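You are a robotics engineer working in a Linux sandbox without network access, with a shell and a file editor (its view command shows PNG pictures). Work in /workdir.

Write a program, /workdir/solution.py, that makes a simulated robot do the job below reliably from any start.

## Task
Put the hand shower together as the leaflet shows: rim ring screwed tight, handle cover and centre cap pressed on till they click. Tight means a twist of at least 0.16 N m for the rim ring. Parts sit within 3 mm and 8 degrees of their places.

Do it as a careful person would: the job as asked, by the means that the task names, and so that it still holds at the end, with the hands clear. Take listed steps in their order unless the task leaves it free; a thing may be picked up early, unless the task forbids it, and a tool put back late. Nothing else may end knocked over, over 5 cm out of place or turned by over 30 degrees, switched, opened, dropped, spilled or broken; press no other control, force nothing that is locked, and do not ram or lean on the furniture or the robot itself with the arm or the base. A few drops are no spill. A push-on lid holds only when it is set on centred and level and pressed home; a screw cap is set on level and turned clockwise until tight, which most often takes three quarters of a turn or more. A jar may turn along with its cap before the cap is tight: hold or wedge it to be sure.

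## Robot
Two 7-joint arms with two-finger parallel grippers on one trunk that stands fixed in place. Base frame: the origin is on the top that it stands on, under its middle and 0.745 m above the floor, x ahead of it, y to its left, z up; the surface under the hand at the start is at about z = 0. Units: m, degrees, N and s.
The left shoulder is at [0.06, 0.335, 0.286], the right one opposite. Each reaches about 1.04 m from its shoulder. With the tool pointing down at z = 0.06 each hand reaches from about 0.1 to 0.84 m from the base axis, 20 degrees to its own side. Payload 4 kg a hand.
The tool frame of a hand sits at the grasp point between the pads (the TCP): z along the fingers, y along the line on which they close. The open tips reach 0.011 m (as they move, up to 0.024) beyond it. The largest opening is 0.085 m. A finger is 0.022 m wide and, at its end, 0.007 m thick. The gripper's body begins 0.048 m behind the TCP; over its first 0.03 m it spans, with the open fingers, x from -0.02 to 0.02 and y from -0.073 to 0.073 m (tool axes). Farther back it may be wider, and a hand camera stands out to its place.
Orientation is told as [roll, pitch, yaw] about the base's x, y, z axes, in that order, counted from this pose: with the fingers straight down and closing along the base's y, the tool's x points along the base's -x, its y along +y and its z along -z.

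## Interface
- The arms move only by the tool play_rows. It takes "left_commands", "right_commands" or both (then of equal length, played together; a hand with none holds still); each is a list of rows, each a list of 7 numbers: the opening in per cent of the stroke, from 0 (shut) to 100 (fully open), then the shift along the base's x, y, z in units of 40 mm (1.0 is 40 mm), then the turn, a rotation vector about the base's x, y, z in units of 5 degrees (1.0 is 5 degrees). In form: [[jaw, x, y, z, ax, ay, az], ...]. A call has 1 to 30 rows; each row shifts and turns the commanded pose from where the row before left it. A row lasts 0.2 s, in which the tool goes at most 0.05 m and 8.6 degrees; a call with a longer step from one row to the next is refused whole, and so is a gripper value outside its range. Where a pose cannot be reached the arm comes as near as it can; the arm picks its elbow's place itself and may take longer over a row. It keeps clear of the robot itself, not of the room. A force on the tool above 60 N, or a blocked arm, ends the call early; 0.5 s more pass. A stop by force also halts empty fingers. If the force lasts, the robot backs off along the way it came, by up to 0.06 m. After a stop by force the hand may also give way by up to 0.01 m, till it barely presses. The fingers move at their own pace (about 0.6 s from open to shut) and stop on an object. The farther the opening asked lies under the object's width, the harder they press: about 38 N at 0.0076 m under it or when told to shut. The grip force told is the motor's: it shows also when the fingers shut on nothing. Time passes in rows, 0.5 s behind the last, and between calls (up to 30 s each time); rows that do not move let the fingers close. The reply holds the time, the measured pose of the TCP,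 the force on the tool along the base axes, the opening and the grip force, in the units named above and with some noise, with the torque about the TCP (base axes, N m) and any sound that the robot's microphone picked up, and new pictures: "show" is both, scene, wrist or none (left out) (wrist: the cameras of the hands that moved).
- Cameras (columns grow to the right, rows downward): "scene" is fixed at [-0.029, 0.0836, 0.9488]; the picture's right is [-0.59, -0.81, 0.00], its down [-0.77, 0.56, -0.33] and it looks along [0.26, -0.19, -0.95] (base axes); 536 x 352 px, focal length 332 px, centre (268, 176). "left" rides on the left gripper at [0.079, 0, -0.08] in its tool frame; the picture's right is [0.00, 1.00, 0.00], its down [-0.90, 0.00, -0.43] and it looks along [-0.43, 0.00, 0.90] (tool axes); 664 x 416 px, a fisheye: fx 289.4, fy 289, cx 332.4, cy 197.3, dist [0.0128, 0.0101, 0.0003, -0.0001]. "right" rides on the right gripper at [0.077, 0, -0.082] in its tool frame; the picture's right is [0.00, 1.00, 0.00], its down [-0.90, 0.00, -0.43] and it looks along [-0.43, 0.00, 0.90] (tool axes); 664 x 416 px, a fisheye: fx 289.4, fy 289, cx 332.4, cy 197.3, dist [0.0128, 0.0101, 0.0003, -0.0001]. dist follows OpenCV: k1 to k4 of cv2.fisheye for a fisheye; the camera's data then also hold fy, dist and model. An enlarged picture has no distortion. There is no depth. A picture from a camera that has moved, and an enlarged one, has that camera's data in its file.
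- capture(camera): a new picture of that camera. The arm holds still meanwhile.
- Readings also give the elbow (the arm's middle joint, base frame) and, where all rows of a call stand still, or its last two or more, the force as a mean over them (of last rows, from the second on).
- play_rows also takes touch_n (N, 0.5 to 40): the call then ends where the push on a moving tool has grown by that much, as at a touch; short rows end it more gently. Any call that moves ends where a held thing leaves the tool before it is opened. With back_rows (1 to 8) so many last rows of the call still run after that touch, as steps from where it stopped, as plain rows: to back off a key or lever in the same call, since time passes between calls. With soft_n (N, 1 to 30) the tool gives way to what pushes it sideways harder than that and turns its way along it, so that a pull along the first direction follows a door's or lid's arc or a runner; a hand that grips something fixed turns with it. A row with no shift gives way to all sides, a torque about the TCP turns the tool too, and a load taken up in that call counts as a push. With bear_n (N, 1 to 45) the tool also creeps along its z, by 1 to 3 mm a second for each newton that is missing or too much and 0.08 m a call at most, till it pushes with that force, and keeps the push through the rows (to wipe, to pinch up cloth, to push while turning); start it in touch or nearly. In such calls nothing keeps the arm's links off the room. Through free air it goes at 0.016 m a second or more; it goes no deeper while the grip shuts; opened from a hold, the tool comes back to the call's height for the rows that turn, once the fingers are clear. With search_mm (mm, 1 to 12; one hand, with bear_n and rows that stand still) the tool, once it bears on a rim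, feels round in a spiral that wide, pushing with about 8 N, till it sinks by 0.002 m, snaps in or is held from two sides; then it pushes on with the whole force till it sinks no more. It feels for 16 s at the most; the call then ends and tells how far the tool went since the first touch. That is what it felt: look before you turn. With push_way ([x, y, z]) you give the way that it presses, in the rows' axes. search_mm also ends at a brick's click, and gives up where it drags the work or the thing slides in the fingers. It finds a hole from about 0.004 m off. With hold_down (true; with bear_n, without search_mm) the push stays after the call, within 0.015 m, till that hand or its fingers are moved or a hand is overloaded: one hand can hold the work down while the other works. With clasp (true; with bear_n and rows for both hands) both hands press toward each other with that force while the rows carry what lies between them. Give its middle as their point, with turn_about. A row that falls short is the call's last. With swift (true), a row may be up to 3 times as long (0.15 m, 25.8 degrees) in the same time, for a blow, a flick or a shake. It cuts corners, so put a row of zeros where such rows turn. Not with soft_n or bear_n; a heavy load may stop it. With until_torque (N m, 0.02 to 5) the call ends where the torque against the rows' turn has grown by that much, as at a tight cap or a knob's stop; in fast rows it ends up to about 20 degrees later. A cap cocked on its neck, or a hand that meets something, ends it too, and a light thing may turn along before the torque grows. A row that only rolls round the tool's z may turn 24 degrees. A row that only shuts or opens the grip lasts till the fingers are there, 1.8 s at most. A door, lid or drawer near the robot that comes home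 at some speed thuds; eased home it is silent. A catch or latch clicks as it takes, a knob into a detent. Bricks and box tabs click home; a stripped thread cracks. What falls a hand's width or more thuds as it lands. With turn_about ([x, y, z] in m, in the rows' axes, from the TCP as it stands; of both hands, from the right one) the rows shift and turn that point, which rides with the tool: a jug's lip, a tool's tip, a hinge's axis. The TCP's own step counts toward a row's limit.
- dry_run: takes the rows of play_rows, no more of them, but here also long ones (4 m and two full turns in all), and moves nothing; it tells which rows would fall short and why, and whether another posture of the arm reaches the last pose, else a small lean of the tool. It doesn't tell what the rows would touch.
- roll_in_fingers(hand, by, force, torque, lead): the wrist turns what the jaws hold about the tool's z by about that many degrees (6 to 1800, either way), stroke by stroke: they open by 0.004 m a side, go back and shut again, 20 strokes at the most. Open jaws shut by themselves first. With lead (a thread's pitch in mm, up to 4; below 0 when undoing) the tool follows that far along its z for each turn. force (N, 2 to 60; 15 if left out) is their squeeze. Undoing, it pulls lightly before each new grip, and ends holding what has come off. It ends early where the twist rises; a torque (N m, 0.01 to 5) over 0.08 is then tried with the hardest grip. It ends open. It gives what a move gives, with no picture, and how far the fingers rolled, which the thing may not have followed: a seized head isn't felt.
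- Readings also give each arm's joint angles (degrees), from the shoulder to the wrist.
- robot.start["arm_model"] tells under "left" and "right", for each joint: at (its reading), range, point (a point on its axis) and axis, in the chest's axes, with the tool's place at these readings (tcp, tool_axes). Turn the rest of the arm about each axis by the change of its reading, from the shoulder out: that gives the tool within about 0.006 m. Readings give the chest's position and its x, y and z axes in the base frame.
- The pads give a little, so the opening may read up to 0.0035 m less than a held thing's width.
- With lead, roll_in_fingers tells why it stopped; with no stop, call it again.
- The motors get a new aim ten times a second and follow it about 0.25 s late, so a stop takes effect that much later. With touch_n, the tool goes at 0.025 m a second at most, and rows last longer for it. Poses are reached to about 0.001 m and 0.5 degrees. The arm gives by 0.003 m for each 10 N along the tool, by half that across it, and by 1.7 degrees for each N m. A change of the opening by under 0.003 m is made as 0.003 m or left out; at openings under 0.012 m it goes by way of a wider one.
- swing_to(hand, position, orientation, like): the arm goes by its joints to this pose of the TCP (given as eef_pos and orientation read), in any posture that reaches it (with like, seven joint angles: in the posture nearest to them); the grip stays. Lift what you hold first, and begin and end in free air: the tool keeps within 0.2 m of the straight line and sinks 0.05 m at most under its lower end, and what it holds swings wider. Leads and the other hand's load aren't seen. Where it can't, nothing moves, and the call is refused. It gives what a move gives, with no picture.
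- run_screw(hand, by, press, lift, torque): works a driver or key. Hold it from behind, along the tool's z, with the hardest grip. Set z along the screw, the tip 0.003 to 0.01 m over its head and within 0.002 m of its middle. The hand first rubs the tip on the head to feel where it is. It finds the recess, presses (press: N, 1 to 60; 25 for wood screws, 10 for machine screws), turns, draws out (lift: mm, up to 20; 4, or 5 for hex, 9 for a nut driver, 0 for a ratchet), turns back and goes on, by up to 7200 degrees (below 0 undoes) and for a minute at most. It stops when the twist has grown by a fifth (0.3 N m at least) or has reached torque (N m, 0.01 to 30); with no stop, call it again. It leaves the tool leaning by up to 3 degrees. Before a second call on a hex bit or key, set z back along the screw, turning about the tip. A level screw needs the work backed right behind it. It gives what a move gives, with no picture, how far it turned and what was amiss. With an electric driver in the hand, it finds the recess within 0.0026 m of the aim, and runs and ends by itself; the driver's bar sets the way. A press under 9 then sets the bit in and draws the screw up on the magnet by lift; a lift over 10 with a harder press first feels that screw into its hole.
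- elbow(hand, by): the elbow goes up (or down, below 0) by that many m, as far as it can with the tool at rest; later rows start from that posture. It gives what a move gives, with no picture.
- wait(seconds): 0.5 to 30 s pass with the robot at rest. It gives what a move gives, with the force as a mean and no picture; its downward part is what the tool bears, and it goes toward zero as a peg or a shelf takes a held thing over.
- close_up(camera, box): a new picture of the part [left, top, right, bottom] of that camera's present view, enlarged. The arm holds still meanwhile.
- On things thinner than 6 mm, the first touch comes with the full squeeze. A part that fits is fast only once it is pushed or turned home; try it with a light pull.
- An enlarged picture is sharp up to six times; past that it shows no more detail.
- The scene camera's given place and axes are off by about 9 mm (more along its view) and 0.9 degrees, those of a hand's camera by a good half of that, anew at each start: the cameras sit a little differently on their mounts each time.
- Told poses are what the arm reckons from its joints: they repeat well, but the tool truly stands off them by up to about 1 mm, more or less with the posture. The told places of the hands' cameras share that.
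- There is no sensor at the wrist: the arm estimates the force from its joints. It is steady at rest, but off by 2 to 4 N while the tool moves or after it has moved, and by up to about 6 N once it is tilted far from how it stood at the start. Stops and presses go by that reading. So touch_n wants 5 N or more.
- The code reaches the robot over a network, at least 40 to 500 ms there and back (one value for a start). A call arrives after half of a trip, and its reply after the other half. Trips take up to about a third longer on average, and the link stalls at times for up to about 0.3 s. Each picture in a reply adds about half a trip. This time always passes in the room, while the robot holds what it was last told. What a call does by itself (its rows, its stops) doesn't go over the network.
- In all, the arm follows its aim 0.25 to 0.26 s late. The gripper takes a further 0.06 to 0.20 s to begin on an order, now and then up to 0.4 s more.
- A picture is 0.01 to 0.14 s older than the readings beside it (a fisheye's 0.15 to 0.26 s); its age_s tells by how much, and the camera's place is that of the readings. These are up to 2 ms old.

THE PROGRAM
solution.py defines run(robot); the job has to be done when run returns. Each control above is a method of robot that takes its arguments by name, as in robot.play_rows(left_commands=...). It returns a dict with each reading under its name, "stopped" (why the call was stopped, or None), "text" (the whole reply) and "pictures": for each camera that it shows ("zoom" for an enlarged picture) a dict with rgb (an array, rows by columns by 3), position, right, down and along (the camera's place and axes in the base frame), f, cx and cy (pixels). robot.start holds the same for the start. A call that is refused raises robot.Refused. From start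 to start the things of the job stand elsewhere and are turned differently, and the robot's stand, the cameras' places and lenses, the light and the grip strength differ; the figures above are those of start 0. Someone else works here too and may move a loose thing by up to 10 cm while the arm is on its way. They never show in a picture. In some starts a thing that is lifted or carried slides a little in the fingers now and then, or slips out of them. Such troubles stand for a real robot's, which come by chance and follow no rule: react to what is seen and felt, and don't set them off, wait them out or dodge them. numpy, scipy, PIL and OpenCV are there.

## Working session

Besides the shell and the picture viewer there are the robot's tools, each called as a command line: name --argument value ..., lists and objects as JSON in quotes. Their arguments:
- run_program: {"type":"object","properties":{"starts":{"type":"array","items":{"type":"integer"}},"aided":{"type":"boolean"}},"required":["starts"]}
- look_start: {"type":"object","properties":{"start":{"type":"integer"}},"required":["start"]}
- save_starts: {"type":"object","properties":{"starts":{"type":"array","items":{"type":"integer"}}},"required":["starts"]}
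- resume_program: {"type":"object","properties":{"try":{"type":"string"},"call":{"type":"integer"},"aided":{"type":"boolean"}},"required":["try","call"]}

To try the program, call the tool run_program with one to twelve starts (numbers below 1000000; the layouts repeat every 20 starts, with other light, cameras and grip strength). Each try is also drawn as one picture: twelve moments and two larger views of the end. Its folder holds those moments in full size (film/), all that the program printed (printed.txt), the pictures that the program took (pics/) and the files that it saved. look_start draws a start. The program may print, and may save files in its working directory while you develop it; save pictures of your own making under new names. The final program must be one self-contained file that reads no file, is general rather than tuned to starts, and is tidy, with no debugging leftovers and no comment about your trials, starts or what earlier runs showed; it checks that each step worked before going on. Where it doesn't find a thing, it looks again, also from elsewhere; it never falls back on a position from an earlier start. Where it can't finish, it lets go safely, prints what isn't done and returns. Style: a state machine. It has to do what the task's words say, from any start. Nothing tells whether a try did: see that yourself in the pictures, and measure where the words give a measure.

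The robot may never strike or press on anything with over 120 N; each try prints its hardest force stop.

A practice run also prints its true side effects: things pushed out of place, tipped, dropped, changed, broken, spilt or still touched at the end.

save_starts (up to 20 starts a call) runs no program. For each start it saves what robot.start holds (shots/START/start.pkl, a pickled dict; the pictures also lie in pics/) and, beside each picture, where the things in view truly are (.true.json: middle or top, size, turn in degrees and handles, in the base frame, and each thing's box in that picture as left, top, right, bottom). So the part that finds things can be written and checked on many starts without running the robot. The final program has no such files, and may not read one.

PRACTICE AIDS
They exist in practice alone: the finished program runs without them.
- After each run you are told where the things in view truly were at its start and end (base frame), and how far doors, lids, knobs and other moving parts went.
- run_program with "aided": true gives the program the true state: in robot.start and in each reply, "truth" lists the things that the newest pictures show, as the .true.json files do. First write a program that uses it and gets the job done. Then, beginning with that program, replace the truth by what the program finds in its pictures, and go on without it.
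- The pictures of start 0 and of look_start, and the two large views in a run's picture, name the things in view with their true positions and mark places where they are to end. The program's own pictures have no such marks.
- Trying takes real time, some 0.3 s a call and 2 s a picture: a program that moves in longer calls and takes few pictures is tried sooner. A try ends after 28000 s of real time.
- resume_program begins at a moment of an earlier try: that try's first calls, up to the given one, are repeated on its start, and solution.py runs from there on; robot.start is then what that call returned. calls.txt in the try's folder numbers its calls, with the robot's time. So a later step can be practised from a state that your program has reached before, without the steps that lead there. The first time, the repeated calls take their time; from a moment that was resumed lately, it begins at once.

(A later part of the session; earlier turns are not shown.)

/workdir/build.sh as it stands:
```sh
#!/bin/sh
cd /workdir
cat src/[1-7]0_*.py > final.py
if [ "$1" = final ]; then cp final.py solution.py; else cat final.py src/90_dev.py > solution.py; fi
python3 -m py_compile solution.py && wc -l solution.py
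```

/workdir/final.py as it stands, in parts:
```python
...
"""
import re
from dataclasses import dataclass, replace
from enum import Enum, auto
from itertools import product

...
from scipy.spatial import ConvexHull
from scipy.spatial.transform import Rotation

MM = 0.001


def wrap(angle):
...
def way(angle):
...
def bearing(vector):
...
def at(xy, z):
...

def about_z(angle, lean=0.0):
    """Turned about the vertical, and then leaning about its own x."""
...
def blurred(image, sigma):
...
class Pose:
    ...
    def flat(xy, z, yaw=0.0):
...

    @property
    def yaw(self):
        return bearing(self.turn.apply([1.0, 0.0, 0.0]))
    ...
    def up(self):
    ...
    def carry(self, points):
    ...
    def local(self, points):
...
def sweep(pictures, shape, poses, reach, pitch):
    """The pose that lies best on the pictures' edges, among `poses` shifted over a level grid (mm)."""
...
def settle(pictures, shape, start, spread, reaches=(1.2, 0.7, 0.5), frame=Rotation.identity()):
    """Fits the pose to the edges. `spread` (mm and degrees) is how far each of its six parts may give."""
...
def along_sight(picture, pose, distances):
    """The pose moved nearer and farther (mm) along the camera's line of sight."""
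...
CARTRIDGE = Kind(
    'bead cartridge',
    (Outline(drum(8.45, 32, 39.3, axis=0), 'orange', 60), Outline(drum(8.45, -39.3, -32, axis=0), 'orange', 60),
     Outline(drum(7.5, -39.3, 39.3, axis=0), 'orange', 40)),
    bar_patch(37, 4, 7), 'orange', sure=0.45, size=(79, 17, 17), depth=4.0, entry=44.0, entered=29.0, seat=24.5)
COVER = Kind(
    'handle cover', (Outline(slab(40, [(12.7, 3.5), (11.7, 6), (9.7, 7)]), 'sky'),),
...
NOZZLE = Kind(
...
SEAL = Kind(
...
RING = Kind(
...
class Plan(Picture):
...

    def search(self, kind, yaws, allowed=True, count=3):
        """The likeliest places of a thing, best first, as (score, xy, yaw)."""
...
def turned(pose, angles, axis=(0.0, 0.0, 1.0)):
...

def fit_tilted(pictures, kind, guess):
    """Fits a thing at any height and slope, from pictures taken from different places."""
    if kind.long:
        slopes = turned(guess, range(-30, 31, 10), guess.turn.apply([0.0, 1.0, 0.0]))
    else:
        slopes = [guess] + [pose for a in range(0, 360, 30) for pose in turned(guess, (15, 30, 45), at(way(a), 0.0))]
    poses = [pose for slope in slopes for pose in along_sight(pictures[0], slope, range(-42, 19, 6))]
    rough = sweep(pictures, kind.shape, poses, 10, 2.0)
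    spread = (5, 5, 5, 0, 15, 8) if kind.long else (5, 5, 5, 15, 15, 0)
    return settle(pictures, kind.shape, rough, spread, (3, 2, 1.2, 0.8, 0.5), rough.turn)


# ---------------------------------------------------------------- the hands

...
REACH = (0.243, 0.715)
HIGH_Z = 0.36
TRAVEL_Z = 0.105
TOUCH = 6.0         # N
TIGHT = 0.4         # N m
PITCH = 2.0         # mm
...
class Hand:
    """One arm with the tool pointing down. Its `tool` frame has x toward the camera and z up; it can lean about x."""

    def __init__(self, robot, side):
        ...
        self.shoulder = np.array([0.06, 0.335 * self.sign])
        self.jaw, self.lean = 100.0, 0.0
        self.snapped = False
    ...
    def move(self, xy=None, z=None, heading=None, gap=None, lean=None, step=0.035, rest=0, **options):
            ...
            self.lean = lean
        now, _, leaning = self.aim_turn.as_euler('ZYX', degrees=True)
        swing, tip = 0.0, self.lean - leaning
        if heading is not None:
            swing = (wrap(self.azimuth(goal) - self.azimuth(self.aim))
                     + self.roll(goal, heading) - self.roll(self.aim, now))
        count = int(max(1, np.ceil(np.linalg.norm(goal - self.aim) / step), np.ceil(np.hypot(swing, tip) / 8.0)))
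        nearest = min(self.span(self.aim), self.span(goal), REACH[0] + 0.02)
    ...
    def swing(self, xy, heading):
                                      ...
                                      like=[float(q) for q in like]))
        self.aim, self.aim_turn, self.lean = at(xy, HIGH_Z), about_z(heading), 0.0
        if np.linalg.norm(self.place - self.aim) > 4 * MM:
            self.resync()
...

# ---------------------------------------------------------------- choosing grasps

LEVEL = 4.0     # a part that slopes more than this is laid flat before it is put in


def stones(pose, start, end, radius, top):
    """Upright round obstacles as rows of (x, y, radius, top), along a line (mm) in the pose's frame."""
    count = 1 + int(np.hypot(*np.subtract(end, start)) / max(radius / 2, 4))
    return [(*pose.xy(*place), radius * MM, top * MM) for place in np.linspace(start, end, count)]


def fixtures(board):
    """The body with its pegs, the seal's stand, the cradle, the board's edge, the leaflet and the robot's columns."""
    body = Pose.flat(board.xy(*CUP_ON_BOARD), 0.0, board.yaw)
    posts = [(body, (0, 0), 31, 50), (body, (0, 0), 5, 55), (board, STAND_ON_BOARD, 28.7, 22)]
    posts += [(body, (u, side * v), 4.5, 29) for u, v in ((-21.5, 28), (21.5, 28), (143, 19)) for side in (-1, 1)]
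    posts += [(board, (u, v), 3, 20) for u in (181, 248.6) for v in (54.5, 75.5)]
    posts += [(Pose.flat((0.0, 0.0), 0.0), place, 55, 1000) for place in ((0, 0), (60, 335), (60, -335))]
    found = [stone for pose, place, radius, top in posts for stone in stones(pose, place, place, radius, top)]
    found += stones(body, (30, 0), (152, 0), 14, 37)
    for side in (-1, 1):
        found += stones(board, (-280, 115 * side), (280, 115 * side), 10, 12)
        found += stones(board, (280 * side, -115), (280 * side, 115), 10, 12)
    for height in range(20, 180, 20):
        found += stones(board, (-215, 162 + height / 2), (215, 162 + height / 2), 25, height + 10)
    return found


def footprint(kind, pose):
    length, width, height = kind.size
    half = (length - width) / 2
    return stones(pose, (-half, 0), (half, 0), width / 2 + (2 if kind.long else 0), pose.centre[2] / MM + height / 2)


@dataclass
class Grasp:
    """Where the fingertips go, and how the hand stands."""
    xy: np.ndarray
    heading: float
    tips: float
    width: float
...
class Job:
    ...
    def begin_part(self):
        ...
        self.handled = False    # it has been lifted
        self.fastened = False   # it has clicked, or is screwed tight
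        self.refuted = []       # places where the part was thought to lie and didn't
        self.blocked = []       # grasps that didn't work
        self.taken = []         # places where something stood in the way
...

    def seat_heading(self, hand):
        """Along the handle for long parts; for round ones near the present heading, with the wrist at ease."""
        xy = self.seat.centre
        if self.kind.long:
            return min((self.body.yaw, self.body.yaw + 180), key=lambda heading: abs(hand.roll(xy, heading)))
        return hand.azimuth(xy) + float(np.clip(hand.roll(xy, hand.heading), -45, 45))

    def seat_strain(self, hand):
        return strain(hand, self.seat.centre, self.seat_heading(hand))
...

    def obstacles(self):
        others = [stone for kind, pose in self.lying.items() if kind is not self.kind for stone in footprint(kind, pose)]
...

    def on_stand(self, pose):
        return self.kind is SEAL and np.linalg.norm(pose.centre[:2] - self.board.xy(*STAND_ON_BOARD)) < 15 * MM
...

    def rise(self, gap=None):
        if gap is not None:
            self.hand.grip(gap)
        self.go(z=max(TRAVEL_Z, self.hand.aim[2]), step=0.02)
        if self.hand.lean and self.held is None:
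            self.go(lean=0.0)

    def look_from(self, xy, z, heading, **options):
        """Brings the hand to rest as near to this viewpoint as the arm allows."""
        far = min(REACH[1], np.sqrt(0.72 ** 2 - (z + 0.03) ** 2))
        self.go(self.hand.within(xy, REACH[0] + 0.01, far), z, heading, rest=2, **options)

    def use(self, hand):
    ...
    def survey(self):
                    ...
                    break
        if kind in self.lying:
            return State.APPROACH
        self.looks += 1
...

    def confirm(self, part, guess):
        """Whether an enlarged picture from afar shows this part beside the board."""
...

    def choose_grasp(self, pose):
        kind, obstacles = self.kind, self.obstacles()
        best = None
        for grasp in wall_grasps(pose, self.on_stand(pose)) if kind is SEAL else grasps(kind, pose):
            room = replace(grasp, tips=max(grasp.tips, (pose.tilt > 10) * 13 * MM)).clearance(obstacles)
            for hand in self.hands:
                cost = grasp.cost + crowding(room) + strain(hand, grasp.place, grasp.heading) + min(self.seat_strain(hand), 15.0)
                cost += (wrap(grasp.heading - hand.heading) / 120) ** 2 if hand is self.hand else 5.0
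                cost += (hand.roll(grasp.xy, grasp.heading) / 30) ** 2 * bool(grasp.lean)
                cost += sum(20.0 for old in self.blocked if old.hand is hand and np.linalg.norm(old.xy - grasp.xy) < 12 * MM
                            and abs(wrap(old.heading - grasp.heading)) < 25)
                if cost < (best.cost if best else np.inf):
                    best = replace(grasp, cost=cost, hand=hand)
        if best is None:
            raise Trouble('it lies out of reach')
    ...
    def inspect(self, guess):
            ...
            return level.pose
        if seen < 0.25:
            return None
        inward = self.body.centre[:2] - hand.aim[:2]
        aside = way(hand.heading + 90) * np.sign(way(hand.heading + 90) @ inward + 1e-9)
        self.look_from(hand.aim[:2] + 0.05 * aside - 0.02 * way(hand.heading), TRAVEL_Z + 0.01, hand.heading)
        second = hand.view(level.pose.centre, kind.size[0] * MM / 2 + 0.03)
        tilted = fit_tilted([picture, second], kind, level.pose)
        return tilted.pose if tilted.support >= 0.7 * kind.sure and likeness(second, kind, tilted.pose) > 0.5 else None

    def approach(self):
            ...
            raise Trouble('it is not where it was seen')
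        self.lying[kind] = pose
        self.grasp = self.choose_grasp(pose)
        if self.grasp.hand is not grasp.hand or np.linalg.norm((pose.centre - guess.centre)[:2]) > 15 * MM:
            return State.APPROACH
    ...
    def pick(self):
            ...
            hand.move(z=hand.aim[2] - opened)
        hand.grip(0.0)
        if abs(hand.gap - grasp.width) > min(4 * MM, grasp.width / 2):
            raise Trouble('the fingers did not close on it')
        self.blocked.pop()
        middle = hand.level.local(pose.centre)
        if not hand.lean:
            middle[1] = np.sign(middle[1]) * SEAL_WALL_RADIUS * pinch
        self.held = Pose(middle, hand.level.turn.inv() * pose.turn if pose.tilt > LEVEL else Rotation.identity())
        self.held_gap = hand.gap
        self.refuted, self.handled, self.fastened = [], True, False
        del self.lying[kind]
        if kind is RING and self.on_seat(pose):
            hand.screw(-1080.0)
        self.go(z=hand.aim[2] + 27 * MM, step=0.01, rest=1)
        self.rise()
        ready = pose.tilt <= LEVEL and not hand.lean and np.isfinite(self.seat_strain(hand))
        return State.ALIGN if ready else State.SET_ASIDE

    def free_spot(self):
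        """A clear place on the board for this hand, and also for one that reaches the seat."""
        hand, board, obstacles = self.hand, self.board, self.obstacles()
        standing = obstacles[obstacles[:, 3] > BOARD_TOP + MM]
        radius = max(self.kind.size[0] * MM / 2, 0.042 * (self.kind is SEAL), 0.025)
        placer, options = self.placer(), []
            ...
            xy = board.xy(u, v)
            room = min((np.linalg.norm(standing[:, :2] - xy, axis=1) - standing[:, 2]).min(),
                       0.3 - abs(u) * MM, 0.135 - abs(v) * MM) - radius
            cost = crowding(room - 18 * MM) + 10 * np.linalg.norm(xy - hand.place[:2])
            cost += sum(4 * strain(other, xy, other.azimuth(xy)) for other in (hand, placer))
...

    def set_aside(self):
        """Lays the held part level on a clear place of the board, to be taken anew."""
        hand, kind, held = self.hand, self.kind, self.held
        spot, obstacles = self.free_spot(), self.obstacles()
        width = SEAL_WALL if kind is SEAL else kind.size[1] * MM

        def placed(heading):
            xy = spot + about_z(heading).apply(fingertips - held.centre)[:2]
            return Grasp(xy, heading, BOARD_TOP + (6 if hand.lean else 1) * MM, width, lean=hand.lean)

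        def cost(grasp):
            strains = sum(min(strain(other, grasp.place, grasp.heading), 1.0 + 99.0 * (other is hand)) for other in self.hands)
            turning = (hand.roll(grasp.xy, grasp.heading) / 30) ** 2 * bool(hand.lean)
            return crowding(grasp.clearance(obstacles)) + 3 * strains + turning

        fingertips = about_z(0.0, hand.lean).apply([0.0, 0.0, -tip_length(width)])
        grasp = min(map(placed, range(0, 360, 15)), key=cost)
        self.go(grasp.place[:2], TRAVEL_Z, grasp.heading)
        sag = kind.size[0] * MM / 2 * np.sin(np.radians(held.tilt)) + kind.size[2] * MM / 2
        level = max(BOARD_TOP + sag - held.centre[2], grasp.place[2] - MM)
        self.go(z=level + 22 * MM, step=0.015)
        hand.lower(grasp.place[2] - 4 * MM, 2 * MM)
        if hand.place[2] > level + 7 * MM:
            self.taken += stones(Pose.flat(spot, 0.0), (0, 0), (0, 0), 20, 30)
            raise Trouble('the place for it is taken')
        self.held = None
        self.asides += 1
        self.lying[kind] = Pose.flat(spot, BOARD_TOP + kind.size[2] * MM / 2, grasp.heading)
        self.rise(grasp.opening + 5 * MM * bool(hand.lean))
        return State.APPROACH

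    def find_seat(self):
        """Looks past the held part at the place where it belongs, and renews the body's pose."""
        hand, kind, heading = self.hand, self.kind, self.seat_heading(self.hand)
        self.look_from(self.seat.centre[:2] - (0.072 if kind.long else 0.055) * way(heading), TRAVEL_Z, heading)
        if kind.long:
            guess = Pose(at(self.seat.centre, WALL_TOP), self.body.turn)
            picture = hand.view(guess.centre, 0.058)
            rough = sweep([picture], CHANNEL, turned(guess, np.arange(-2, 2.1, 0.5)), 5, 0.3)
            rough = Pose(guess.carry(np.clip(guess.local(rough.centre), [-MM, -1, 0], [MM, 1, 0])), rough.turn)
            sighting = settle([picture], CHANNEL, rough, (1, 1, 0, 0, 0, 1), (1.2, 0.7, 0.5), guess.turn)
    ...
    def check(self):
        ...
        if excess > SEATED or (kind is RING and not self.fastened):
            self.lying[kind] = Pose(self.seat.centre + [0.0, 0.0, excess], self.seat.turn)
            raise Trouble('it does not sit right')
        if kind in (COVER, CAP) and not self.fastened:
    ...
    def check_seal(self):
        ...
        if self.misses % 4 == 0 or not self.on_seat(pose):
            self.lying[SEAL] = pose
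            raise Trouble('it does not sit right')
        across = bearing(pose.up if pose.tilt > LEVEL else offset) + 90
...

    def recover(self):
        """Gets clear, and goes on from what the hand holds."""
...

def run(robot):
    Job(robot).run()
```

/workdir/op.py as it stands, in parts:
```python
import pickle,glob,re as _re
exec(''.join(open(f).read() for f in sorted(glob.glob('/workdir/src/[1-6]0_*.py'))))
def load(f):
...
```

```bash
cd /workdir
python3 - <<'E'
import pickle,glob
f=sorted(glob.glob('/workdir/runs/032_start21/o*approach_rims.pkl'))
d=pickle.load(open(f[4],'rb'))
for k,t in d['truth'].items(): print(t)
print(f)
E
ls -la --time-style=full-iso runs/032_start21/log.txt runs/032_start24/log.txt runs/032_start21/o001* runs/032_start24/o001*; du -sh runs; df -h /workdir | tail -1
```

```text
{'name': 'bead cartridge', 'centre': [0.396, -0.198, 0.025], 'size': [0.079, 0.017, 0.017], 'yaw': 135.0, 'tilt': 56, 'foot_top_z': [0.013, 0.036]}
{'name': 'swirl wheel', 'centre': [0.329, -0.131, 0.022], 'size': [0.045, 0.045, 0.008], 'yaw': 154.0, 'tilt': 0, 'foot_top_z': [0.018, 0.026]}
{'name': 'spreader plate', 'centre': [0.329, -0.13, 0.03], 'size': [0.045, 0.045, 0.008], 'yaw': 140.0, 'tilt': 0, 'foot_top_z': [0.026, 0.034]}
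{'name': 'nozzle plate', 'centre': [0.33, -0.131, 0.04], 'size': [0.045, 0.045, 0.012], 'yaw': -59.0, 'tilt': 0, 'foot_top_z': [0.034, 0.046]}
{'name': 'rim seal', 'centre': [0.307, -0.127, 0.035], 'size': [0.059, 0.059, 0.004], 'yaw': -28.0, 'tilt': 46, 'foot_top_z': [0.009, 0.062]}
{'name': 'handle cover', 'centre': [0.397, -0.199, 0.03], 'size': [0.081, 0.026, 0.014], 'yaw': 135.0, 'tilt': 0, 'foot_top_z': [0.023, 0.037]}
{'name': 'rim ring', 'centre': [0.374, -0.303, 0.019], 'size': [0.059, 0.059, 0.013], 'yaw': 79.0, 'tilt': 0, 'foot_top_z': [0.012, 0.025]}
{'name': 'centre cap', 'centre': [0.491, -0.166, 0.018], 'size': [0.018, 0.018, 0.012], 'yaw': 2.0, 'tilt': 0, 'foot_top_z': [0.012, 0.024]}
{'name': 'hand shower leaflet', 'centre': [0.53, 0.044, 0.133], 'size': [0.42, 0.193, 0.265], 'yaw': -47.0, 'tilt': 0, 'foot_top_z': [0.0, 0.265]}
{'name': 'shower body', 'centre': [0.376, -0.179, 0.033], 'size': [0.193, 0.059, 0.042], 'yaw': -45.0, 'tilt': 0, 'foot_top_z': [0.012, 0.054]}
{'name': 'hand shower board', 'centre': [0.368, -0.141, 0.015], 'size': [0.58, 0.25, 0.029], 'yaw': -45.0, 'tilt': 0, 'foot_top_z': [0.0, 0.029]}
{'name': 'blue pyjama top', 'centre': [0.794, -0.28, 0.039], 'corners': [[0.831, -0.112, 0.014], [0.624, -0.321, 0.016], [0.778, -0.468, 0.002], [0.981, -0.263, 0.002]], 'top_z': 0.056, 'own_corners': [[0.778, -0.468, 0.002], [0.981, -0.263, 0.002], [0.859, -0.246, 0.047], [0.758, -0.34, 0.047]], 'lies_open': 0.43, 'neck': [0.866, -0.35, 0.047]}
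{'name': 'folded pyjama top', 'centre': [0.804, -0.288, 0.01], 'size': [0.189, 0.229, 0.021], 'yaw': -46.0, 'tilt': 0, 'foot_top_z': [0.0, 0.021]}
['/workdir/runs/032_start21/o026_approach_rims.pkl', '/workdir/runs/032_start21/o027_approach_rims.pkl', '/workdir/runs/032_start21/o030_approach_rims.pkl', '/workdir/runs/032_start21/o031_approach_rims.pkl', '/workdir/runs/032_start21/o032_approach_rims.pkl', '/workdir/runs/032_start21/o033_approach_rims.pkl', '/workdir/runs/032_start21/o034_approach_rims.pkl', '/workdir/runs/032_start21/o035_approach_rims.pkl', '/workdir/runs/032_start21/o036_approach_rims.pkl', '/workdir/runs/032_start21/o037_approach_rims.pkl', '/workdir/runs/032_start21/o038_approach_rims.pkl', '/workdir/runs/032_start21/o043_approach_rims.pkl', '/workdir/runs/032_start21/o044_approach_rims.pkl', '/workdir/runs/032_start21/o045_approach_rims.pkl', '/workdir/runs/032_start21/o046_approach_rims.pkl', '/workdir/runs/032_start21/o047_approach_rims.pkl', '/workdir/runs/032_start21/o048_approach_rims.pkl', '/workdir/runs/032_start21/o049_approach_rims.pkl', '/workdir/runs/032_start21/o050_approach_rims.pkl', '/workdir/runs/032_start21/o051_approach_rims.pkl', '/workdir/runs/032_start21/o052_approach_rims.pkl', '/workdir/runs/032_start21/o053_approach_rims.pkl', '/workdir/runs/032_start21/o054_approach_rims.pkl']
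-rw-r--r-- 1 agent agent  28112 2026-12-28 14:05:46.861428652 +0000 runs/032_start21/log.txt
-rw-r--r-- 1 agent agent  69324 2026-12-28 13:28:20.629333910 +0000 runs/032_start21/o001_calibrate_beadc.jpg
-rw-r--r-- 1 agent agent 426920 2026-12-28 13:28:20.657416174 +0000 runs/032_start21/o001_calibrate_beadc.pkl
-rw-r--r-- 1 agent agent  22446 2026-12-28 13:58:55.113411285 +0000 runs/032_start24/log.txt
-rw-r--r-- 1 agent agent  91973 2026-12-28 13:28:13.845333624 +0000 runs/032_start24/o001_calibrate_beadc.jpg
-rw-r--r-- 1 agent agent 529036 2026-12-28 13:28:13.865424146 +0000 runs/032_start24/o001_calibrate_beadc.pkl
1020M	runs
/dev/vda        252G  2.5G   79G   4% /
```

```bash
cd /workdir && for d in runs/026_*; do echo $d $(ls -l --time-style=+%T $d/* -d | awk '{print $6}' | sort | sed -n '1p;$p' | tr '\n' ' '); done; ls -l --time-style=+%T runs/032_start24/o*.jpg | awk '{print $6,$7}' | sed 's/runs.032_start24.//' | paste - - - ; ls runs/032_start24/pics | grep -c png; head -30 runs/032_start24/calls.txt | cut -c1-150; nproc; free -g | head -2
```

```text
runs/026_start22 00:00:00 09:21:41
runs/026_start23 00:00:00 09:21:19
runs/026_start24 00:00:00 09:20:29
runs/026_start25 00:00:00 09:21:00
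runs/026_start28 00:00:00 09:20:48
runs/026_start32 00:00:00 09:43:52
runs/026_start33 00:00:00 09:21:09
runs/026_start36 00:00:00 09:20:43
13:28:13 o001_calibrate_beadc.jpg	13:28:13 o002_calibrate_beadc.jpg	13:28:13 o003_calibrate_beadc.jpg
13:28:13 o004_calibrate_beadc.jpg	13:29:39 o005_calibrate_beadc.jpg	13:29:39 o006_calibrate_beadc.jpg
13:29:39 o007_calibrate_beadc.jpg	13:29:39 o008_calibrate_beadc.jpg	13:29:52 o009_approach_beadc.jpg
13:30:19 o010_find_seat_beadc.jpg	13:30:21 o011_measure_held_beadc.jpg	13:31:22 o012_approach_handlec.jpg
13:31:57 o013_find_seat_handlec.jpg	13:31:59 o014_measure_held_handlec.jpg	13:33:53 o015_approach_swirlw.jpg
13:33:53 o016_approach_swirlw.jpg	13:35:00 o017_approach_swirlw.jpg	13:35:36 o018_find_seat_swirlw.jpg
13:35:38 o019_measure_held_swirlw.jpg	13:36:23 o020_approach_spreaderp.jpg	13:36:58 o021_find_seat_spreaderp.jpg
13:37:00 o022_measure_held_spreaderp.jpg	13:38:12 o023_approach_nozzlep.jpg	13:38:51 o024_find_seat_nozzlep.jpg
13:38:53 o025_measure_held_nozzlep.jpg	13:40:13 o026_approach_rims.jpg	13:42:08 o027_approach_rims.jpg
13:43:08 o028_find_seat_rims.jpg	13:43:11 o029_measure_held_rims.jpg	13:44:24 o030_check_seal_rims.jpg
13:44:31 o031_approach_rimr.jpg	13:45:15 o032_find_seat_rimr.jpg	13:45:17 o033_measure_held_rimr.jpg
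13:53:35 o034_approach_centrec.jpg	13:53:50 o035_approach_centrec.jpg	13:54:28 o036_find_seat_centrec.jpg
13:54:30 o037_measure_held_centrec.jpg		
43
1 1.2 s play_rows
2 1.9 s play_rows
3 2.7 s play_rows
4 10.6 s swing_to
5 22.3 s swing_to
6 23.4 s play_rows
7 23.5 s capture
8 27.4 s play_rows
9 27.4 s close_up
10 31.0 s play_rows
11 31.1 s close_up
12 34.2 s play_rows
13 34.3 s close_up
14 37.5 s play_rows
15 37.5 s close_up
16 43.4 s play_rows
17 43.5 s capture
18 50.8 s play_rows
19 58.3 s swing_to
20 62.4 s swing_to
21 64.5 s play_rows
22 64.6 s close_up
23 68.2 s play_rows
24 68.2 s close_up
25 71.4 s play_rows
26 71.5 s close_up
27 74.7 s play_rows
28 74.7 s close_up
29 83.5 s play_rows
30 83.6 s close_up
2
               total        used        free      shared  buff/cache   available
Mem:               3           0           3           0           0           3
```

```bash
cd /workdir && cp -r src src_032 && cat > ed.py <<'E'
def sub(p,a,b,n=1):
    s=open(p).read(); assert s.count(a)>=1,(p,a); assert n!=1 or s.count(a)==1,(p,a,s.count(a)); open(p,'w').write(s.replace(a,b))
def between(p,a,b,new):
    s=open(p).read(); i=s.index(a); j=s.index(b,i) if b else len(s); open(p,'w').write(s[:i]+new+s[j:])
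C,I,F,T,H,P,J,D=['/workdir/src/'+n+'.py' for n in '10_core 20_picture 30_fit 40_things 50_hand 60_plan 70_job 90_dev'.split()]
E
python3 - <<'E'
from ed import *
between(C,'def about_z',None,'''def about_z(angle, lean=(0.0, 0.0)):
    """Turned about the vertical, and then leaning by these angles about its own x and y."""
    return Rotation.from_euler('ZYX', [angle, lean[1], lean[0]], degrees=True)
''')
sub(C,'MM = 0.001\n','MM = 0.001\nUPRIGHT = (0.0, 0.0)\n')
sub(C,'lean=(0.0, 0.0)','lean=UPRIGHT')
sub(H,'''"""One arm with the tool pointing down. Its `tool` frame has x toward the camera and z up; it can lean about x."""''','''"""One arm with the tool pointing down, or leaning. Its `tool` frame has x toward the camera and z up."""''')
sub(H,'self.jaw, self.lean = 100.0, 0.0','self.jaw, self.lean = 100.0, UPRIGHT')
sub(H,'about_z(heading), 0.0\n','about_z(heading), UPRIGHT\n')
between(H,'    @property\n    def level(self)','    @property\n    def tips','')
sub(H,'''        now, _, leaning = self.aim_turn.as_euler('ZYX', degrees=True)
        swing, tip = 0.0, self.lean - leaning
''','''        angles = self.aim_turn.as_euler('ZYX', degrees=True)
        now, leaning = angles[0], angles[:0:-1]
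        swing, tip = 0.0, self.lean - leaning
''')
sub(H,'np.ceil(np.hypot(swing, tip) / 8.0)','np.ceil((abs(swing) + np.abs(tip).sum()) / 8.3)')

open(P,'w').write('''

# ---------------------------------------------------------------- choosing grasps

LEVEL = 4.0     # a part that slopes more than this is laid flat before it is put in
STEEP = 50.0    # and one that slopes more than this is turned upright on the way


def stones(pose, start, end, radius, top):
    """Upright round obstacles as rows of (x, y, radius, top), along a line (mm) in the pose's frame."""
    count = 1 + int(np.hypot(*np.subtract(end, start)) / max(radius / 2, 4))
    return [(*pose.xy(*place), radius * MM, top * MM) for place in np.linspace(start, end, count)]


def fixtures(board, ringed, stand):
    """The body with its pegs, the seal's stand, the cradle, the board's edge, the leaflet and the robot's columns."""
    body = Pose.flat(board.xy(*CUP_ON_BOARD), 0.0, board.yaw)
    posts = [(body, (0, 0), 30.3, 50 if ringed else 36), (body, (0, 0), 27.2, 46), (body, (0, 0), 4.5, 55)]
    posts += [(board, STAND_ON_BOARD, 28.7, 22)] * stand
    posts += [(body, (u, side * v), 4.5, 29) for u, v in ((-21.5, 28), (21.5, 28), (143, 19)) for side in (-1, 1)]
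    posts += [(board, (u, v), 3, 20) for u in (181, 248.6) for v in (54.5, 75.5)]
    posts += [(Pose.flat((0.0, 0.0), 0.0), place, 55, 1000) for place in ((0, 0), (60, 335), (60, -335))]
    found = [stone for pose, place, radius, top in posts for stone in stones(pose, place, place, radius, top)]
    found += stones(body, (30, 0), (140, 0), 14, 37)
    for side in (-1, 1):
        found += stones(board, (-280, 115 * side), (280, 115 * side), 10, 12)
        found += stones(board, (280 * side, -115), (280 * side, 115), 10, 12)
    for height in range(20, 280, 30):
        found += stones(board, (-215, 162 + height / 2), (215, 162 + height / 2), 25, height + 15)
    return found


def half_height(kind, turn):
    """How far a part that is turned like this reaches above and below its middle."""
    x, y, z = np.abs(turn.as_matrix()[2]) * kind.size * MM / 2
    return z + (x + y if kind.long else np.hypot(x, y))


def footprint(kind, pose):
    length, width, _ = kind.size
    half = (length - width) / 2
    return stones(pose, (-half, 0), (half, 0), width / 2 + 2 * kind.long, (pose.centre[2] + half_height(kind, pose.turn)) / MM)


def room_at(points, obstacles):
    """The least level distance from any of the points to an obstacle that rises above it."""
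    distances = cdist(points[:, :2], obstacles[:, :2]) - obstacles[:, 2]
    return distances[points[:, 2:] < obstacles[:, 3]].min(initial=np.inf)


@lru_cache(maxsize=None)
def hand_points(inner, outer):
    """Points under the fingers, the gripper's body, its camera and the wrist, counted from the fingertips."""
    tiers = [(-11, 11, inner, outer + 7, 0), (-12, 12, inner, outer + 15, 7), (-20, 20, inner, outer + 33, 27),
             (-20, 20, 0, 73, 66), (0, 105, 0, 40, 73), (-40, 40, 0, 50, 100)]
    tiers += [(-50, 50, 0, 50, height) for height in range(150, 400, 60)]
    points = []
    for back, front, near, far, height in tiers:
        xs, ys = (np.linspace(a, b, 2 + int((b - a) / (6 + height / 5))) for a, b in ((back, front), (near, far)))
        points += [(x, side * y, height) for x, y, side in product(xs, ys, (-1, 1))]
    return np.array(points) * MM


@dataclass
class Grasp:
    """Where the fingertips go, and how the hand stands."""
    xy: np.ndarray
    heading: float
    tips: float
    width: float
    cost: float = 0.0
    lean: tuple = UPRIGHT
    hand: Hand = None

    @property
    def opening(self):
        return self.width + (6.5 if self.lean[0] else 11.5 if self.width < 10 * MM else 9) * MM

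    @property
    def frame(self):
        return Pose(at(self.xy, self.tips), about_z(self.heading, self.lean))

    @property
    def place(self):
        """Where the TCP goes."""
        return self.frame.carry(np.array([0.0, 0.0, tip_length(self.width)]))

    def crowding(self, obstacles):
        points = hand_points(round(self.width / 2 / MM + 1.5), round(self.opening / 2 / MM))
        return crowding(room_at(self.frame.carry(points), obstacles))

    def strain(self, hand):
        wrist = self.frame.carry(np.array([0.0, 0.0, WRIST]))
        if self.lean == UPRIGHT or hand.span(self.place) < REACH[0]:
            return strain(hand, self.place, self.heading)
        return strain(hand, wrist, self.heading) + (hand.roll(wrist, self.heading) / 45) ** 2


def wall_grasps(pose, on_stand):
    """The ways to pinch the seal's wall: high up if it slopes, and leaning where the stand's spigot fills it."""
    found, top = [], pose.centre[2] + SEAL_WALL_RADIUS * np.sin(np.radians(pose.tilt))
    for angle, side in product(range(0, 360, 15), (-1, 1)):
        wall = pose.carry(at(SEAL_WALL_RADIUS * way(angle), 0.0))
        along = pose.turn.apply(at(way(angle - 90 * side), 0.0))
        grasp = Grasp(wall[:2], bearing(along), max(wall[2] - SEAL.depth * MM, STAND_TOP * on_stand), SEAL_WALL)
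        if pose.tilt > LEVEL:
            grasp.cost = (top - wall[2]) / MM / (0.3 if on_stand else 3.0) + (along[2] / 0.3) ** 2
        elif on_stand:
            grasp.xy = wall[:2] - 0.9 * MM * way(bearing(wall - pose.centre))
            grasp.tips, grasp.lean = STAND_TOP - 2 * MM, (-35.0 * side, 0.0)
        found.append(grasp)
    return found


def long_grasps(kind, pose):
    """The ways to take a long part across its length."""
    axis = pose.turn.apply([MM, 0.0, 0.0])
    across = np.abs(pose.turn.inv().apply(at(way(pose.yaw + 90), 0.0))) @ kind.size * MM
    width = kind.size[1] * MM if kind is CARTRIDGE else across
    return [Grasp(pose.centre[:2] + shift * axis[:2], pose.yaw + turn,
                  pose.centre[2] + shift * axis[2] + (higher - kind.depth) * MM, width, (shift / 10) ** 2 + higher)
            for turn, shift, higher in product((0, 180), range(-28, 29, 7), (0, 2.5 if kind is CARTRIDGE else 5.8))]


def round_grasps(kind, pose):
    """The ways to take a round part across a diameter that is about level; a steep one, also higher up."""
    radius, thickness, tilt = kind.size[0] * MM / 2, kind.size[2] * MM, np.radians(pose.tilt)
    downhill = bearing(pose.up) if pose.tilt > LEVEL else 0.0
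    uphill = at(-np.cos(tilt) * way(downhill), np.sin(tilt))
    lean = (0.0, 20.0) if pose.tilt > 135 else UPRIGHT
    found = []
    for skew, share in product(range(0, 360, 10), (0.0, 0.25, 0.5) if 30 < pose.tilt < 150 else (0.0,)):
        slope = np.arcsin(np.sin(tilt) * abs(np.sin(np.radians(skew))))
        if slope < np.radians(22):
            place = pose.centre + (share * radius - 3 * MM * (10 < pose.tilt <= 30)) * uphill
            tips = place[2] - radius * np.sin(slope) - max(kind.depth, 3.0 * (pose.tilt > 10)) * MM
            width = 2 * radius * np.cos(slope) * np.sqrt(1 - (0.6 * share) ** 2) + thickness * np.sin(slope) / 2
            cost = (np.degrees(slope) / 5) ** 2 + 16 * share + 40 * (STEEP < pose.tilt <= 135 and 90 < skew < 270)
            found.append(Grasp(place[:2], downhill + skew, tips + 3 * MM * (lean != UPRIGHT), width, cost, lean))
    if thickness > 10 * MM and pose.tilt <= 30:
        found += [replace(grasp, tips=grasp.tips + 5.8 * MM, cost=grasp.cost + 6) for grasp in found]
    return found


def righting(held):
    """The hand's lean at which a part that it holds in this pose is left to settle upright."""
    x, y, z = held.up
    if abs(y) > max(abs(x), 0.7):
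        return float(np.copysign(45.0, y)), 0.0
    slope = (bearing((z, x)) + 120.0) % 360.0 - 120.0
    return 0.0, float(np.clip(np.copysign(25.0, slope) - slope, -60.0, 25.0))


def strain(hand, xy, heading):
    """How awkward a pose is for the arm; infinite where it is out of reach."""
    span, roll = hand.span(xy), abs(hand.roll(xy, heading))
    if not REACH[0] <= span <= REACH[1] or roll > 160:
        return np.inf
    return (max(0.27 - span, 0.0, span - 0.68) / 0.015) ** 2 + (roll / 90) ** 2 + (max(roll - 120, 0.0) / 10) ** 2


def crowding(room):
    return (max(7 * MM - room, 0.0) / (2 * MM)) ** 2 + (30.0 if room < 0 else 0.0)
''')
sub(C,'from itertools import product','from functools import lru_cache\nfrom itertools import product')
sub(C,'from scipy.spatial.transform','from scipy.spatial.distance import cdist\nfrom scipy.spatial.transform')
sub(H,'HIGH_Z = 0.36\n','WRIST = 0.334       # from the fingertips to the wrist\nHIGH_Z = 0.36\n')

sub(T,'''    def search(self, kind, yaws''','''    def blot(self, kind, allowed):
        """The middle of the largest patch of a thing's shade, however the thing lies. None if there is none."""
        shade = self.shade(kind.shade)[..., 0] * allowed
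        mass = blurred(shade, 0.4 * kind.size[0] * MM / self.pitch)
        peak = self.points[np.unravel_index(mass.argmax(), mass.shape)]
        weights = shade * (np.linalg.norm(self.points - peak, axis=2) < 0.65 * kind.size[0] * MM)
        if weights.sum() * (self.pitch / MM) ** 2 < 0.35 * kind.size[0] * kind.size[2]:
            return None
        return np.tensordot(weights, self.points, 2)[:2] / weights.sum()

    def search(self, kind, yaws''')
between(T,'def fit_tilted',None,'''def fit_tilted(pictures, kind, guess):
    """Fits a thing at any height and slope, from pictures taken from different places."""
    if kind.long:
        slopes = [Pose(guess.centre, about_z(guess.yaw + turn, (roll, pitch))) for turn, pitch, roll
                  in product(range(-12, 13, 6), range(-36, 37, 12), (0,) if kind is CARTRIDGE else (0, -40, 40))]
    else:
        slopes = [guess] + [pose for tilt in range(15, 91, 15) for a in np.linspace(0, 360, 6 + tilt // 5, endpoint=False)
                            for pose in turned(guess, [tilt], at(way(a), 0.0))]
    poses = [pose for slope in slopes for pose in along_sight(pictures[0], slope, range(-42, 19, 6))]
    rough = sweep(pictures, kind.shape, poses, 12, 2.0)
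    spread = (5, 5, 5, 20 * (kind is COVER), 15, 8) if kind.long else (5, 5, 5, 15, 15, 0)
    return settle(pictures, kind.shape, rough, spread, (3, 2, 1.2, 0.8, 0.5), rough.turn)
''')

between(J,'    def seat_heading','    def seat_strain','''    def seat_heading(self, hand):
        """Along the handle for long parts; for round ones near the present heading, with the wrist at ease."""
        xy = self.seat.centre
        if self.kind.long:
            return min((self.body.yaw, self.body.yaw + 180), key=lambda heading: abs(hand.roll(xy, heading)))
        return hand.azimuth(xy) + float(np.clip(hand.roll(xy, hand.heading), -45, 45))

''')
between(J,'    def obstacles','    def on_stand','''    def obstacles(self, stand=True):
        others = [stone for kind, pose in self.lying.items() if kind is not self.kind for stone in footprint(kind, pose)]
        return np.array(fixtures(self.board, RING not in self.todo, stand) + others + self.taken)

''')
between(J,'    def rise(self','    def look_from','''    def rise(self, gap=None):
        """Goes straight up till the fingers and what they hold are above everything on the board."""
        hand, z = self.hand, TRAVEL_Z
        if gap is not None:
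            hand.grip(gap)
        if self.held is not None:
            z = max(z, CLEAR_Z + half_height(self.kind, hand.turn * self.held.turn) - hand.turn.apply(self.held.centre)[2])
        self.go(z=max(z, hand.aim[2]), step=0.02)
        if hand.lean != UPRIGHT and self.held is None:
            self.go(lean=UPRIGHT)

''')
sub(H,'TRAVEL_Z = 0.105\n','TRAVEL_Z = 0.105\nCLEAR_Z = 0.07\n')
between(J,'        if kind in self.lying:\n            return State.APPROACH','    def confirm(','''        if kind not in self.lying and self.handled:
            where = np.all([np.abs(u) < 0.31, np.abs(v) < 0.14] + [distance(xy) > 20 * MM for xy in self.refuted], axis=0)
            if kind.shade == 'grey':
                where &= (np.abs(u) < 0.285) & (np.abs(v) < 0.12) & (distance(self.body.centre) > 31 * MM * (kind is not NOZZLE))
                for part, pose in self.lying.items():
                    where &= distance(pose.centre) > (part.size[0] / 2 + 2) * MM
            xy = plan.blot(kind, where)
            if xy is None and all(np.linalg.norm(old - self.seat.centre[:2]) > MM for old in self.refuted):
                xy = self.seat.centre
            if xy is not None:
                yaw = plan.search(kind, np.arange(0.0, 180.0, 7.5), distance(xy) < 10 * MM, 1)[0][2] if kind.long else 0.0
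                self.lying[kind] = Pose.flat(xy, 0.03, yaw)
        if kind in self.lying:
            return State.APPROACH
        self.looks += 1
        if self.looks % 4 == 0:
            self.refuted = []
        if self.handled:
            return State.CHECK
        raise Trouble('it is not in view')

''')
between(J,'    def choose_grasp','        if best is None:','''    def choose_grasp(self, pose):
        kind, on_stand = self.kind, self.on_stand(pose)
        obstacles, best = self.obstacles(stand=not on_stand), None
        for grasp in wall_grasps(pose, on_stand) if kind is SEAL else (long_grasps if kind.long else round_grasps)(kind, pose):
            tight = replace(grasp, tips=max(grasp.tips, (pose.tilt > 10) * 13 * MM)).crowding(obstacles)
            for hand in self.hands:
                cost = grasp.cost + tight + grasp.strain(hand) + min(self.seat_strain(hand), 15.0)
                cost += (wrap(grasp.heading - hand.heading) / 120) ** 2 if hand is self.hand else 5.0
                cost += sum(20.0 if old.hand is hand else 10.0 for old in self.blocked
                            if np.linalg.norm(old.xy - grasp.xy) < 12 * MM and abs(wrap(2 * (old.heading - grasp.heading))) < 50)
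                if cost < (best.cost if best else np.inf):
                    best = replace(grasp, cost=cost, hand=hand)
''')
sub(J,'''        if seen < 0.25:
            return None
''','''        if seen < 0.25 and not self.handled:
            return None
''')
sub(J,'''        second = hand.view(level.pose.centre, kind.size[0] * MM / 2 + 0.03)
        tilted = fit_tilted([picture, second], kind, level.pose)
''','''        start = level.pose if seen > 0.6 else guess
        second = hand.view(start.centre, kind.size[0] * MM / 2 + 0.035)
        tilted = fit_tilted([picture, second], kind, Pose.flat(start.centre, start.centre[2], start.yaw))
''')
sub(J,'''        self.lying[kind] = pose
        self.grasp = self.choose_grasp(pose)
''','''        if np.linalg.norm((pose.centre - self.seat.centre)[:2]) < 4 * MM and pose.tilt < 15 and not self.rejected:
            del self.lying[kind]
            return State.CHECK
        self.lying[kind] = pose
        self.grasp = self.choose_grasp(pose)
''')
sub(J,'''        self.fastened = False   # it has clicked, or is screwed tight
''','''        self.fastened = False   # it has clicked, or is screwed tight
        self.rejected = False   # it is at its place, but does not sit right
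''')
sub(J,'''            self.lying[kind] = Pose(self.seat.centre + [0.0, 0.0, excess], self.seat.turn)
''','''            self.lying[kind], self.rejected = Pose(self.seat.centre + [0.0, 0.0, excess], self.seat.turn), True
''')
sub(J,'''            self.lying[SEAL] = pose
            raise''','''            self.lying[SEAL], self.rejected = pose, True
            raise''')
between(J,'        hand.grip(0.0)\n','    def free_spot','''        hand.grip(0.0)
        if abs(hand.gap - grasp.width) > min((7 if pose.tilt > 10 else 4) * MM, grasp.width / 2):
            hand.grip(grasp.opening)
            raise Trouble('the fingers did not close on it')
        self.blocked.pop()
        plain = pose.tilt <= LEVEL and hand.lean == UPRIGHT
        middle = hand.tool.local(pose.centre)
        if plain or not pinch:
            middle[1] = np.sign(middle[1]) * SEAL_WALL_RADIUS * pinch
        self.held, self.held_gap = Pose(middle, Rotation.identity() if plain else hand.turn.inv() * pose.turn), hand.gap
        self.refuted, self.handled, self.fastened, self.rejected = [], True, False, False
        del self.lying[kind]
        if kind is RING and self.on_seat(pose) and pose.centre[2] < RING.entered * MM and pose.tilt < 10:
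            hand.screw(-1080.0)
        self.go(z=hand.aim[2] + 27 * MM, step=0.01, rest=1)
        self.rise()
        return State.ALIGN if plain and np.isfinite(self.seat_strain(hand)) else State.SET_ASIDE

''')
sub(J,'''        standing = obstacles[obstacles[:, 3] > BOARD_TOP + MM]
''','')
sub(J,'''            room = min((np.linalg.norm(standing[:, :2] - xy, axis=1) - standing[:, 2]).min(),
                       0.3 - abs(u) * MM, 0.135 - abs(v) * MM) - radius
''','''            room = min(room_at(at(xy, BOARD_TOP + MM)[None], obstacles), 0.3 - abs(u) * MM, 0.135 - abs(v) * MM) - radius
''')
between(J,'    def set_aside','        if kind.long:\n            guess = Pose(at(self.seat.centre, WALL_TOP)','''    def set_aside(self):
        """Lays the held part upright on a clear place of the board, to be taken anew."""
        hand, kind, held = self.hand, self.kind, self.held
        spot, obstacles = self.free_spot(), self.obstacles()
        tilt = Pose(spot, hand.turn * held.turn).tilt
        lean = righting(held) if tilt > STEEP else hand.lean
        fingertips = np.array([0.0, 0.0, -tip_length(hand.gap)])
        dip = -about_z(0.0, lean).apply(hand_points(0, round(hand.gap / 2 / MM)))[:, 2].min()

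        def placed(heading):
            xy = spot + about_z(heading, lean).apply(fingertips - held.centre)[:2]
            return Grasp(xy, heading, BOARD_TOP + dip + MM, hand.gap, lean=lean)

        def cost(grasp):
            other = min(strain(self.placer(), grasp.xy, grasp.heading), 1.0)
            return grasp.crowding(obstacles) + 3 * (min(grasp.strain(hand), 100.0) + other)

        grasp = min(map(placed, range(0, 360, 15)), key=cost)
        self.go(grasp.place[:2], heading=grasp.heading)
        self.go(lean=lean)
        level = max(BOARD_TOP + half_height(kind, hand.turn * held.turn) - hand.turn.apply(held.centre)[2], grasp.place[2] - MM)
        self.go(z=level + 22 * MM, step=0.015)
        hand.lower(grasp.place[2] - 4 * MM, 2 * MM)
        if hand.place[2] > level + (7 if tilt < 20 else 18) * MM:
            self.taken += stones(Pose.flat(spot, 0.0), (0, 0), (0, 0), 20, 30)
            raise Trouble('the place for it is taken')
        self.held = None
        self.asides += 1
        self.lying[kind] = Pose.flat(spot, BOARD_TOP + kind.size[2] * MM / 2, grasp.heading)
        self.rise(hand.gap + 11 * MM)
        return State.APPROACH

    def viewpoint(self):
        """Where the hand stops to look at the seat: beside it, with the held part over clear board."""
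        hand, seat, obstacles = self.hand, self.seat.centre[:2], self.obstacles()
        if self.kind.long:
            heading = self.seat_heading(hand)
            options = [(seat - 0.072 * way(heading) + side * way(heading + 90), heading) for side in (-0.05, 0.05)]
        else:
            options = [(seat - 0.07 * way(heading), heading) for heading in hand.azimuth(seat) + np.arange(-75, 76, 15)]

        def cost(option):
            xy, heading = option
            under = Pose.flat(xy, 0.0, heading).carry(self.held.centre * [1.0, 1.0, 0.0]) + [0.0, 0.0, BOARD_TOP + MM]
            short = max(self.kind.size[1] * MM / 2 + 5 * MM - room_at(under[None], obstacles), 0.0)
            return short / (5 * MM) + min(strain(hand, xy, heading), 100.0) + 30 * np.linalg.norm(xy - hand.place[:2])

        return min(options, key=cost)

    def find_seat(self):
        """Looks past the held part at the place where it belongs, and renews the body's pose."""
        hand, kind = self.hand, self.kind
        xy, heading = self.viewpoint()
        self.look_from(xy, TRAVEL_Z, heading)
''')
between(J,'    def recover(self)','def run(robot)','''    def get_clear(self):
        """Goes up from the board; fingers that do not hold the part open first."""
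        hand = self.hand
        if not self.holding():
            self.held = None
            if hand.gap < STROKE - 20 * MM and not hand.parked:
                hand.grip(hand.gap + 10 * MM)
        self.rise()

    def recover(self):
        """Gets clear, and goes on from what the hand holds."""
        self.get_clear()
        if self.body is None:
            return State.FIND_BOARD
        if self.held is not None:
            return State.ALIGN if self.misses % 2 and self.held.tilt <= LEVEL else State.SET_ASIDE
        return State.APPROACH

    def put_down(self):
        """Lays down what is held: on a clear place, or else right under the hand."""
        if self.held is not None and self.body is not None:
            with suppress(Trouble, self.robot.Refused):
                self.set_aside()
        if self.held is not None:
            self.hand.lower(tip_length(self.hand.gap), 4 * MM)
            self.held = None
            self.rise(self.hand.gap + 10 * MM)

    def finish(self):
        """Lets go of anything that is held, clears the hands away and tells what is not done."""
        for step in (self.get_clear, self.put_down, self.hand.park):
            with suppress(Trouble, self.robot.Refused):
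                step()
        print('Not done: ' + ', '.join(kind.name for kind in self.todo) if self.todo else 'The hand shower is assembled.')


''')
sub(C,'import re\n','import re\nfrom contextlib import suppress\n')
E
./build.sh; python3 -m pyflakes final.py 2>&1 | head
```

```text
1554 solution.py
python3.13: No module named pyflakes
```

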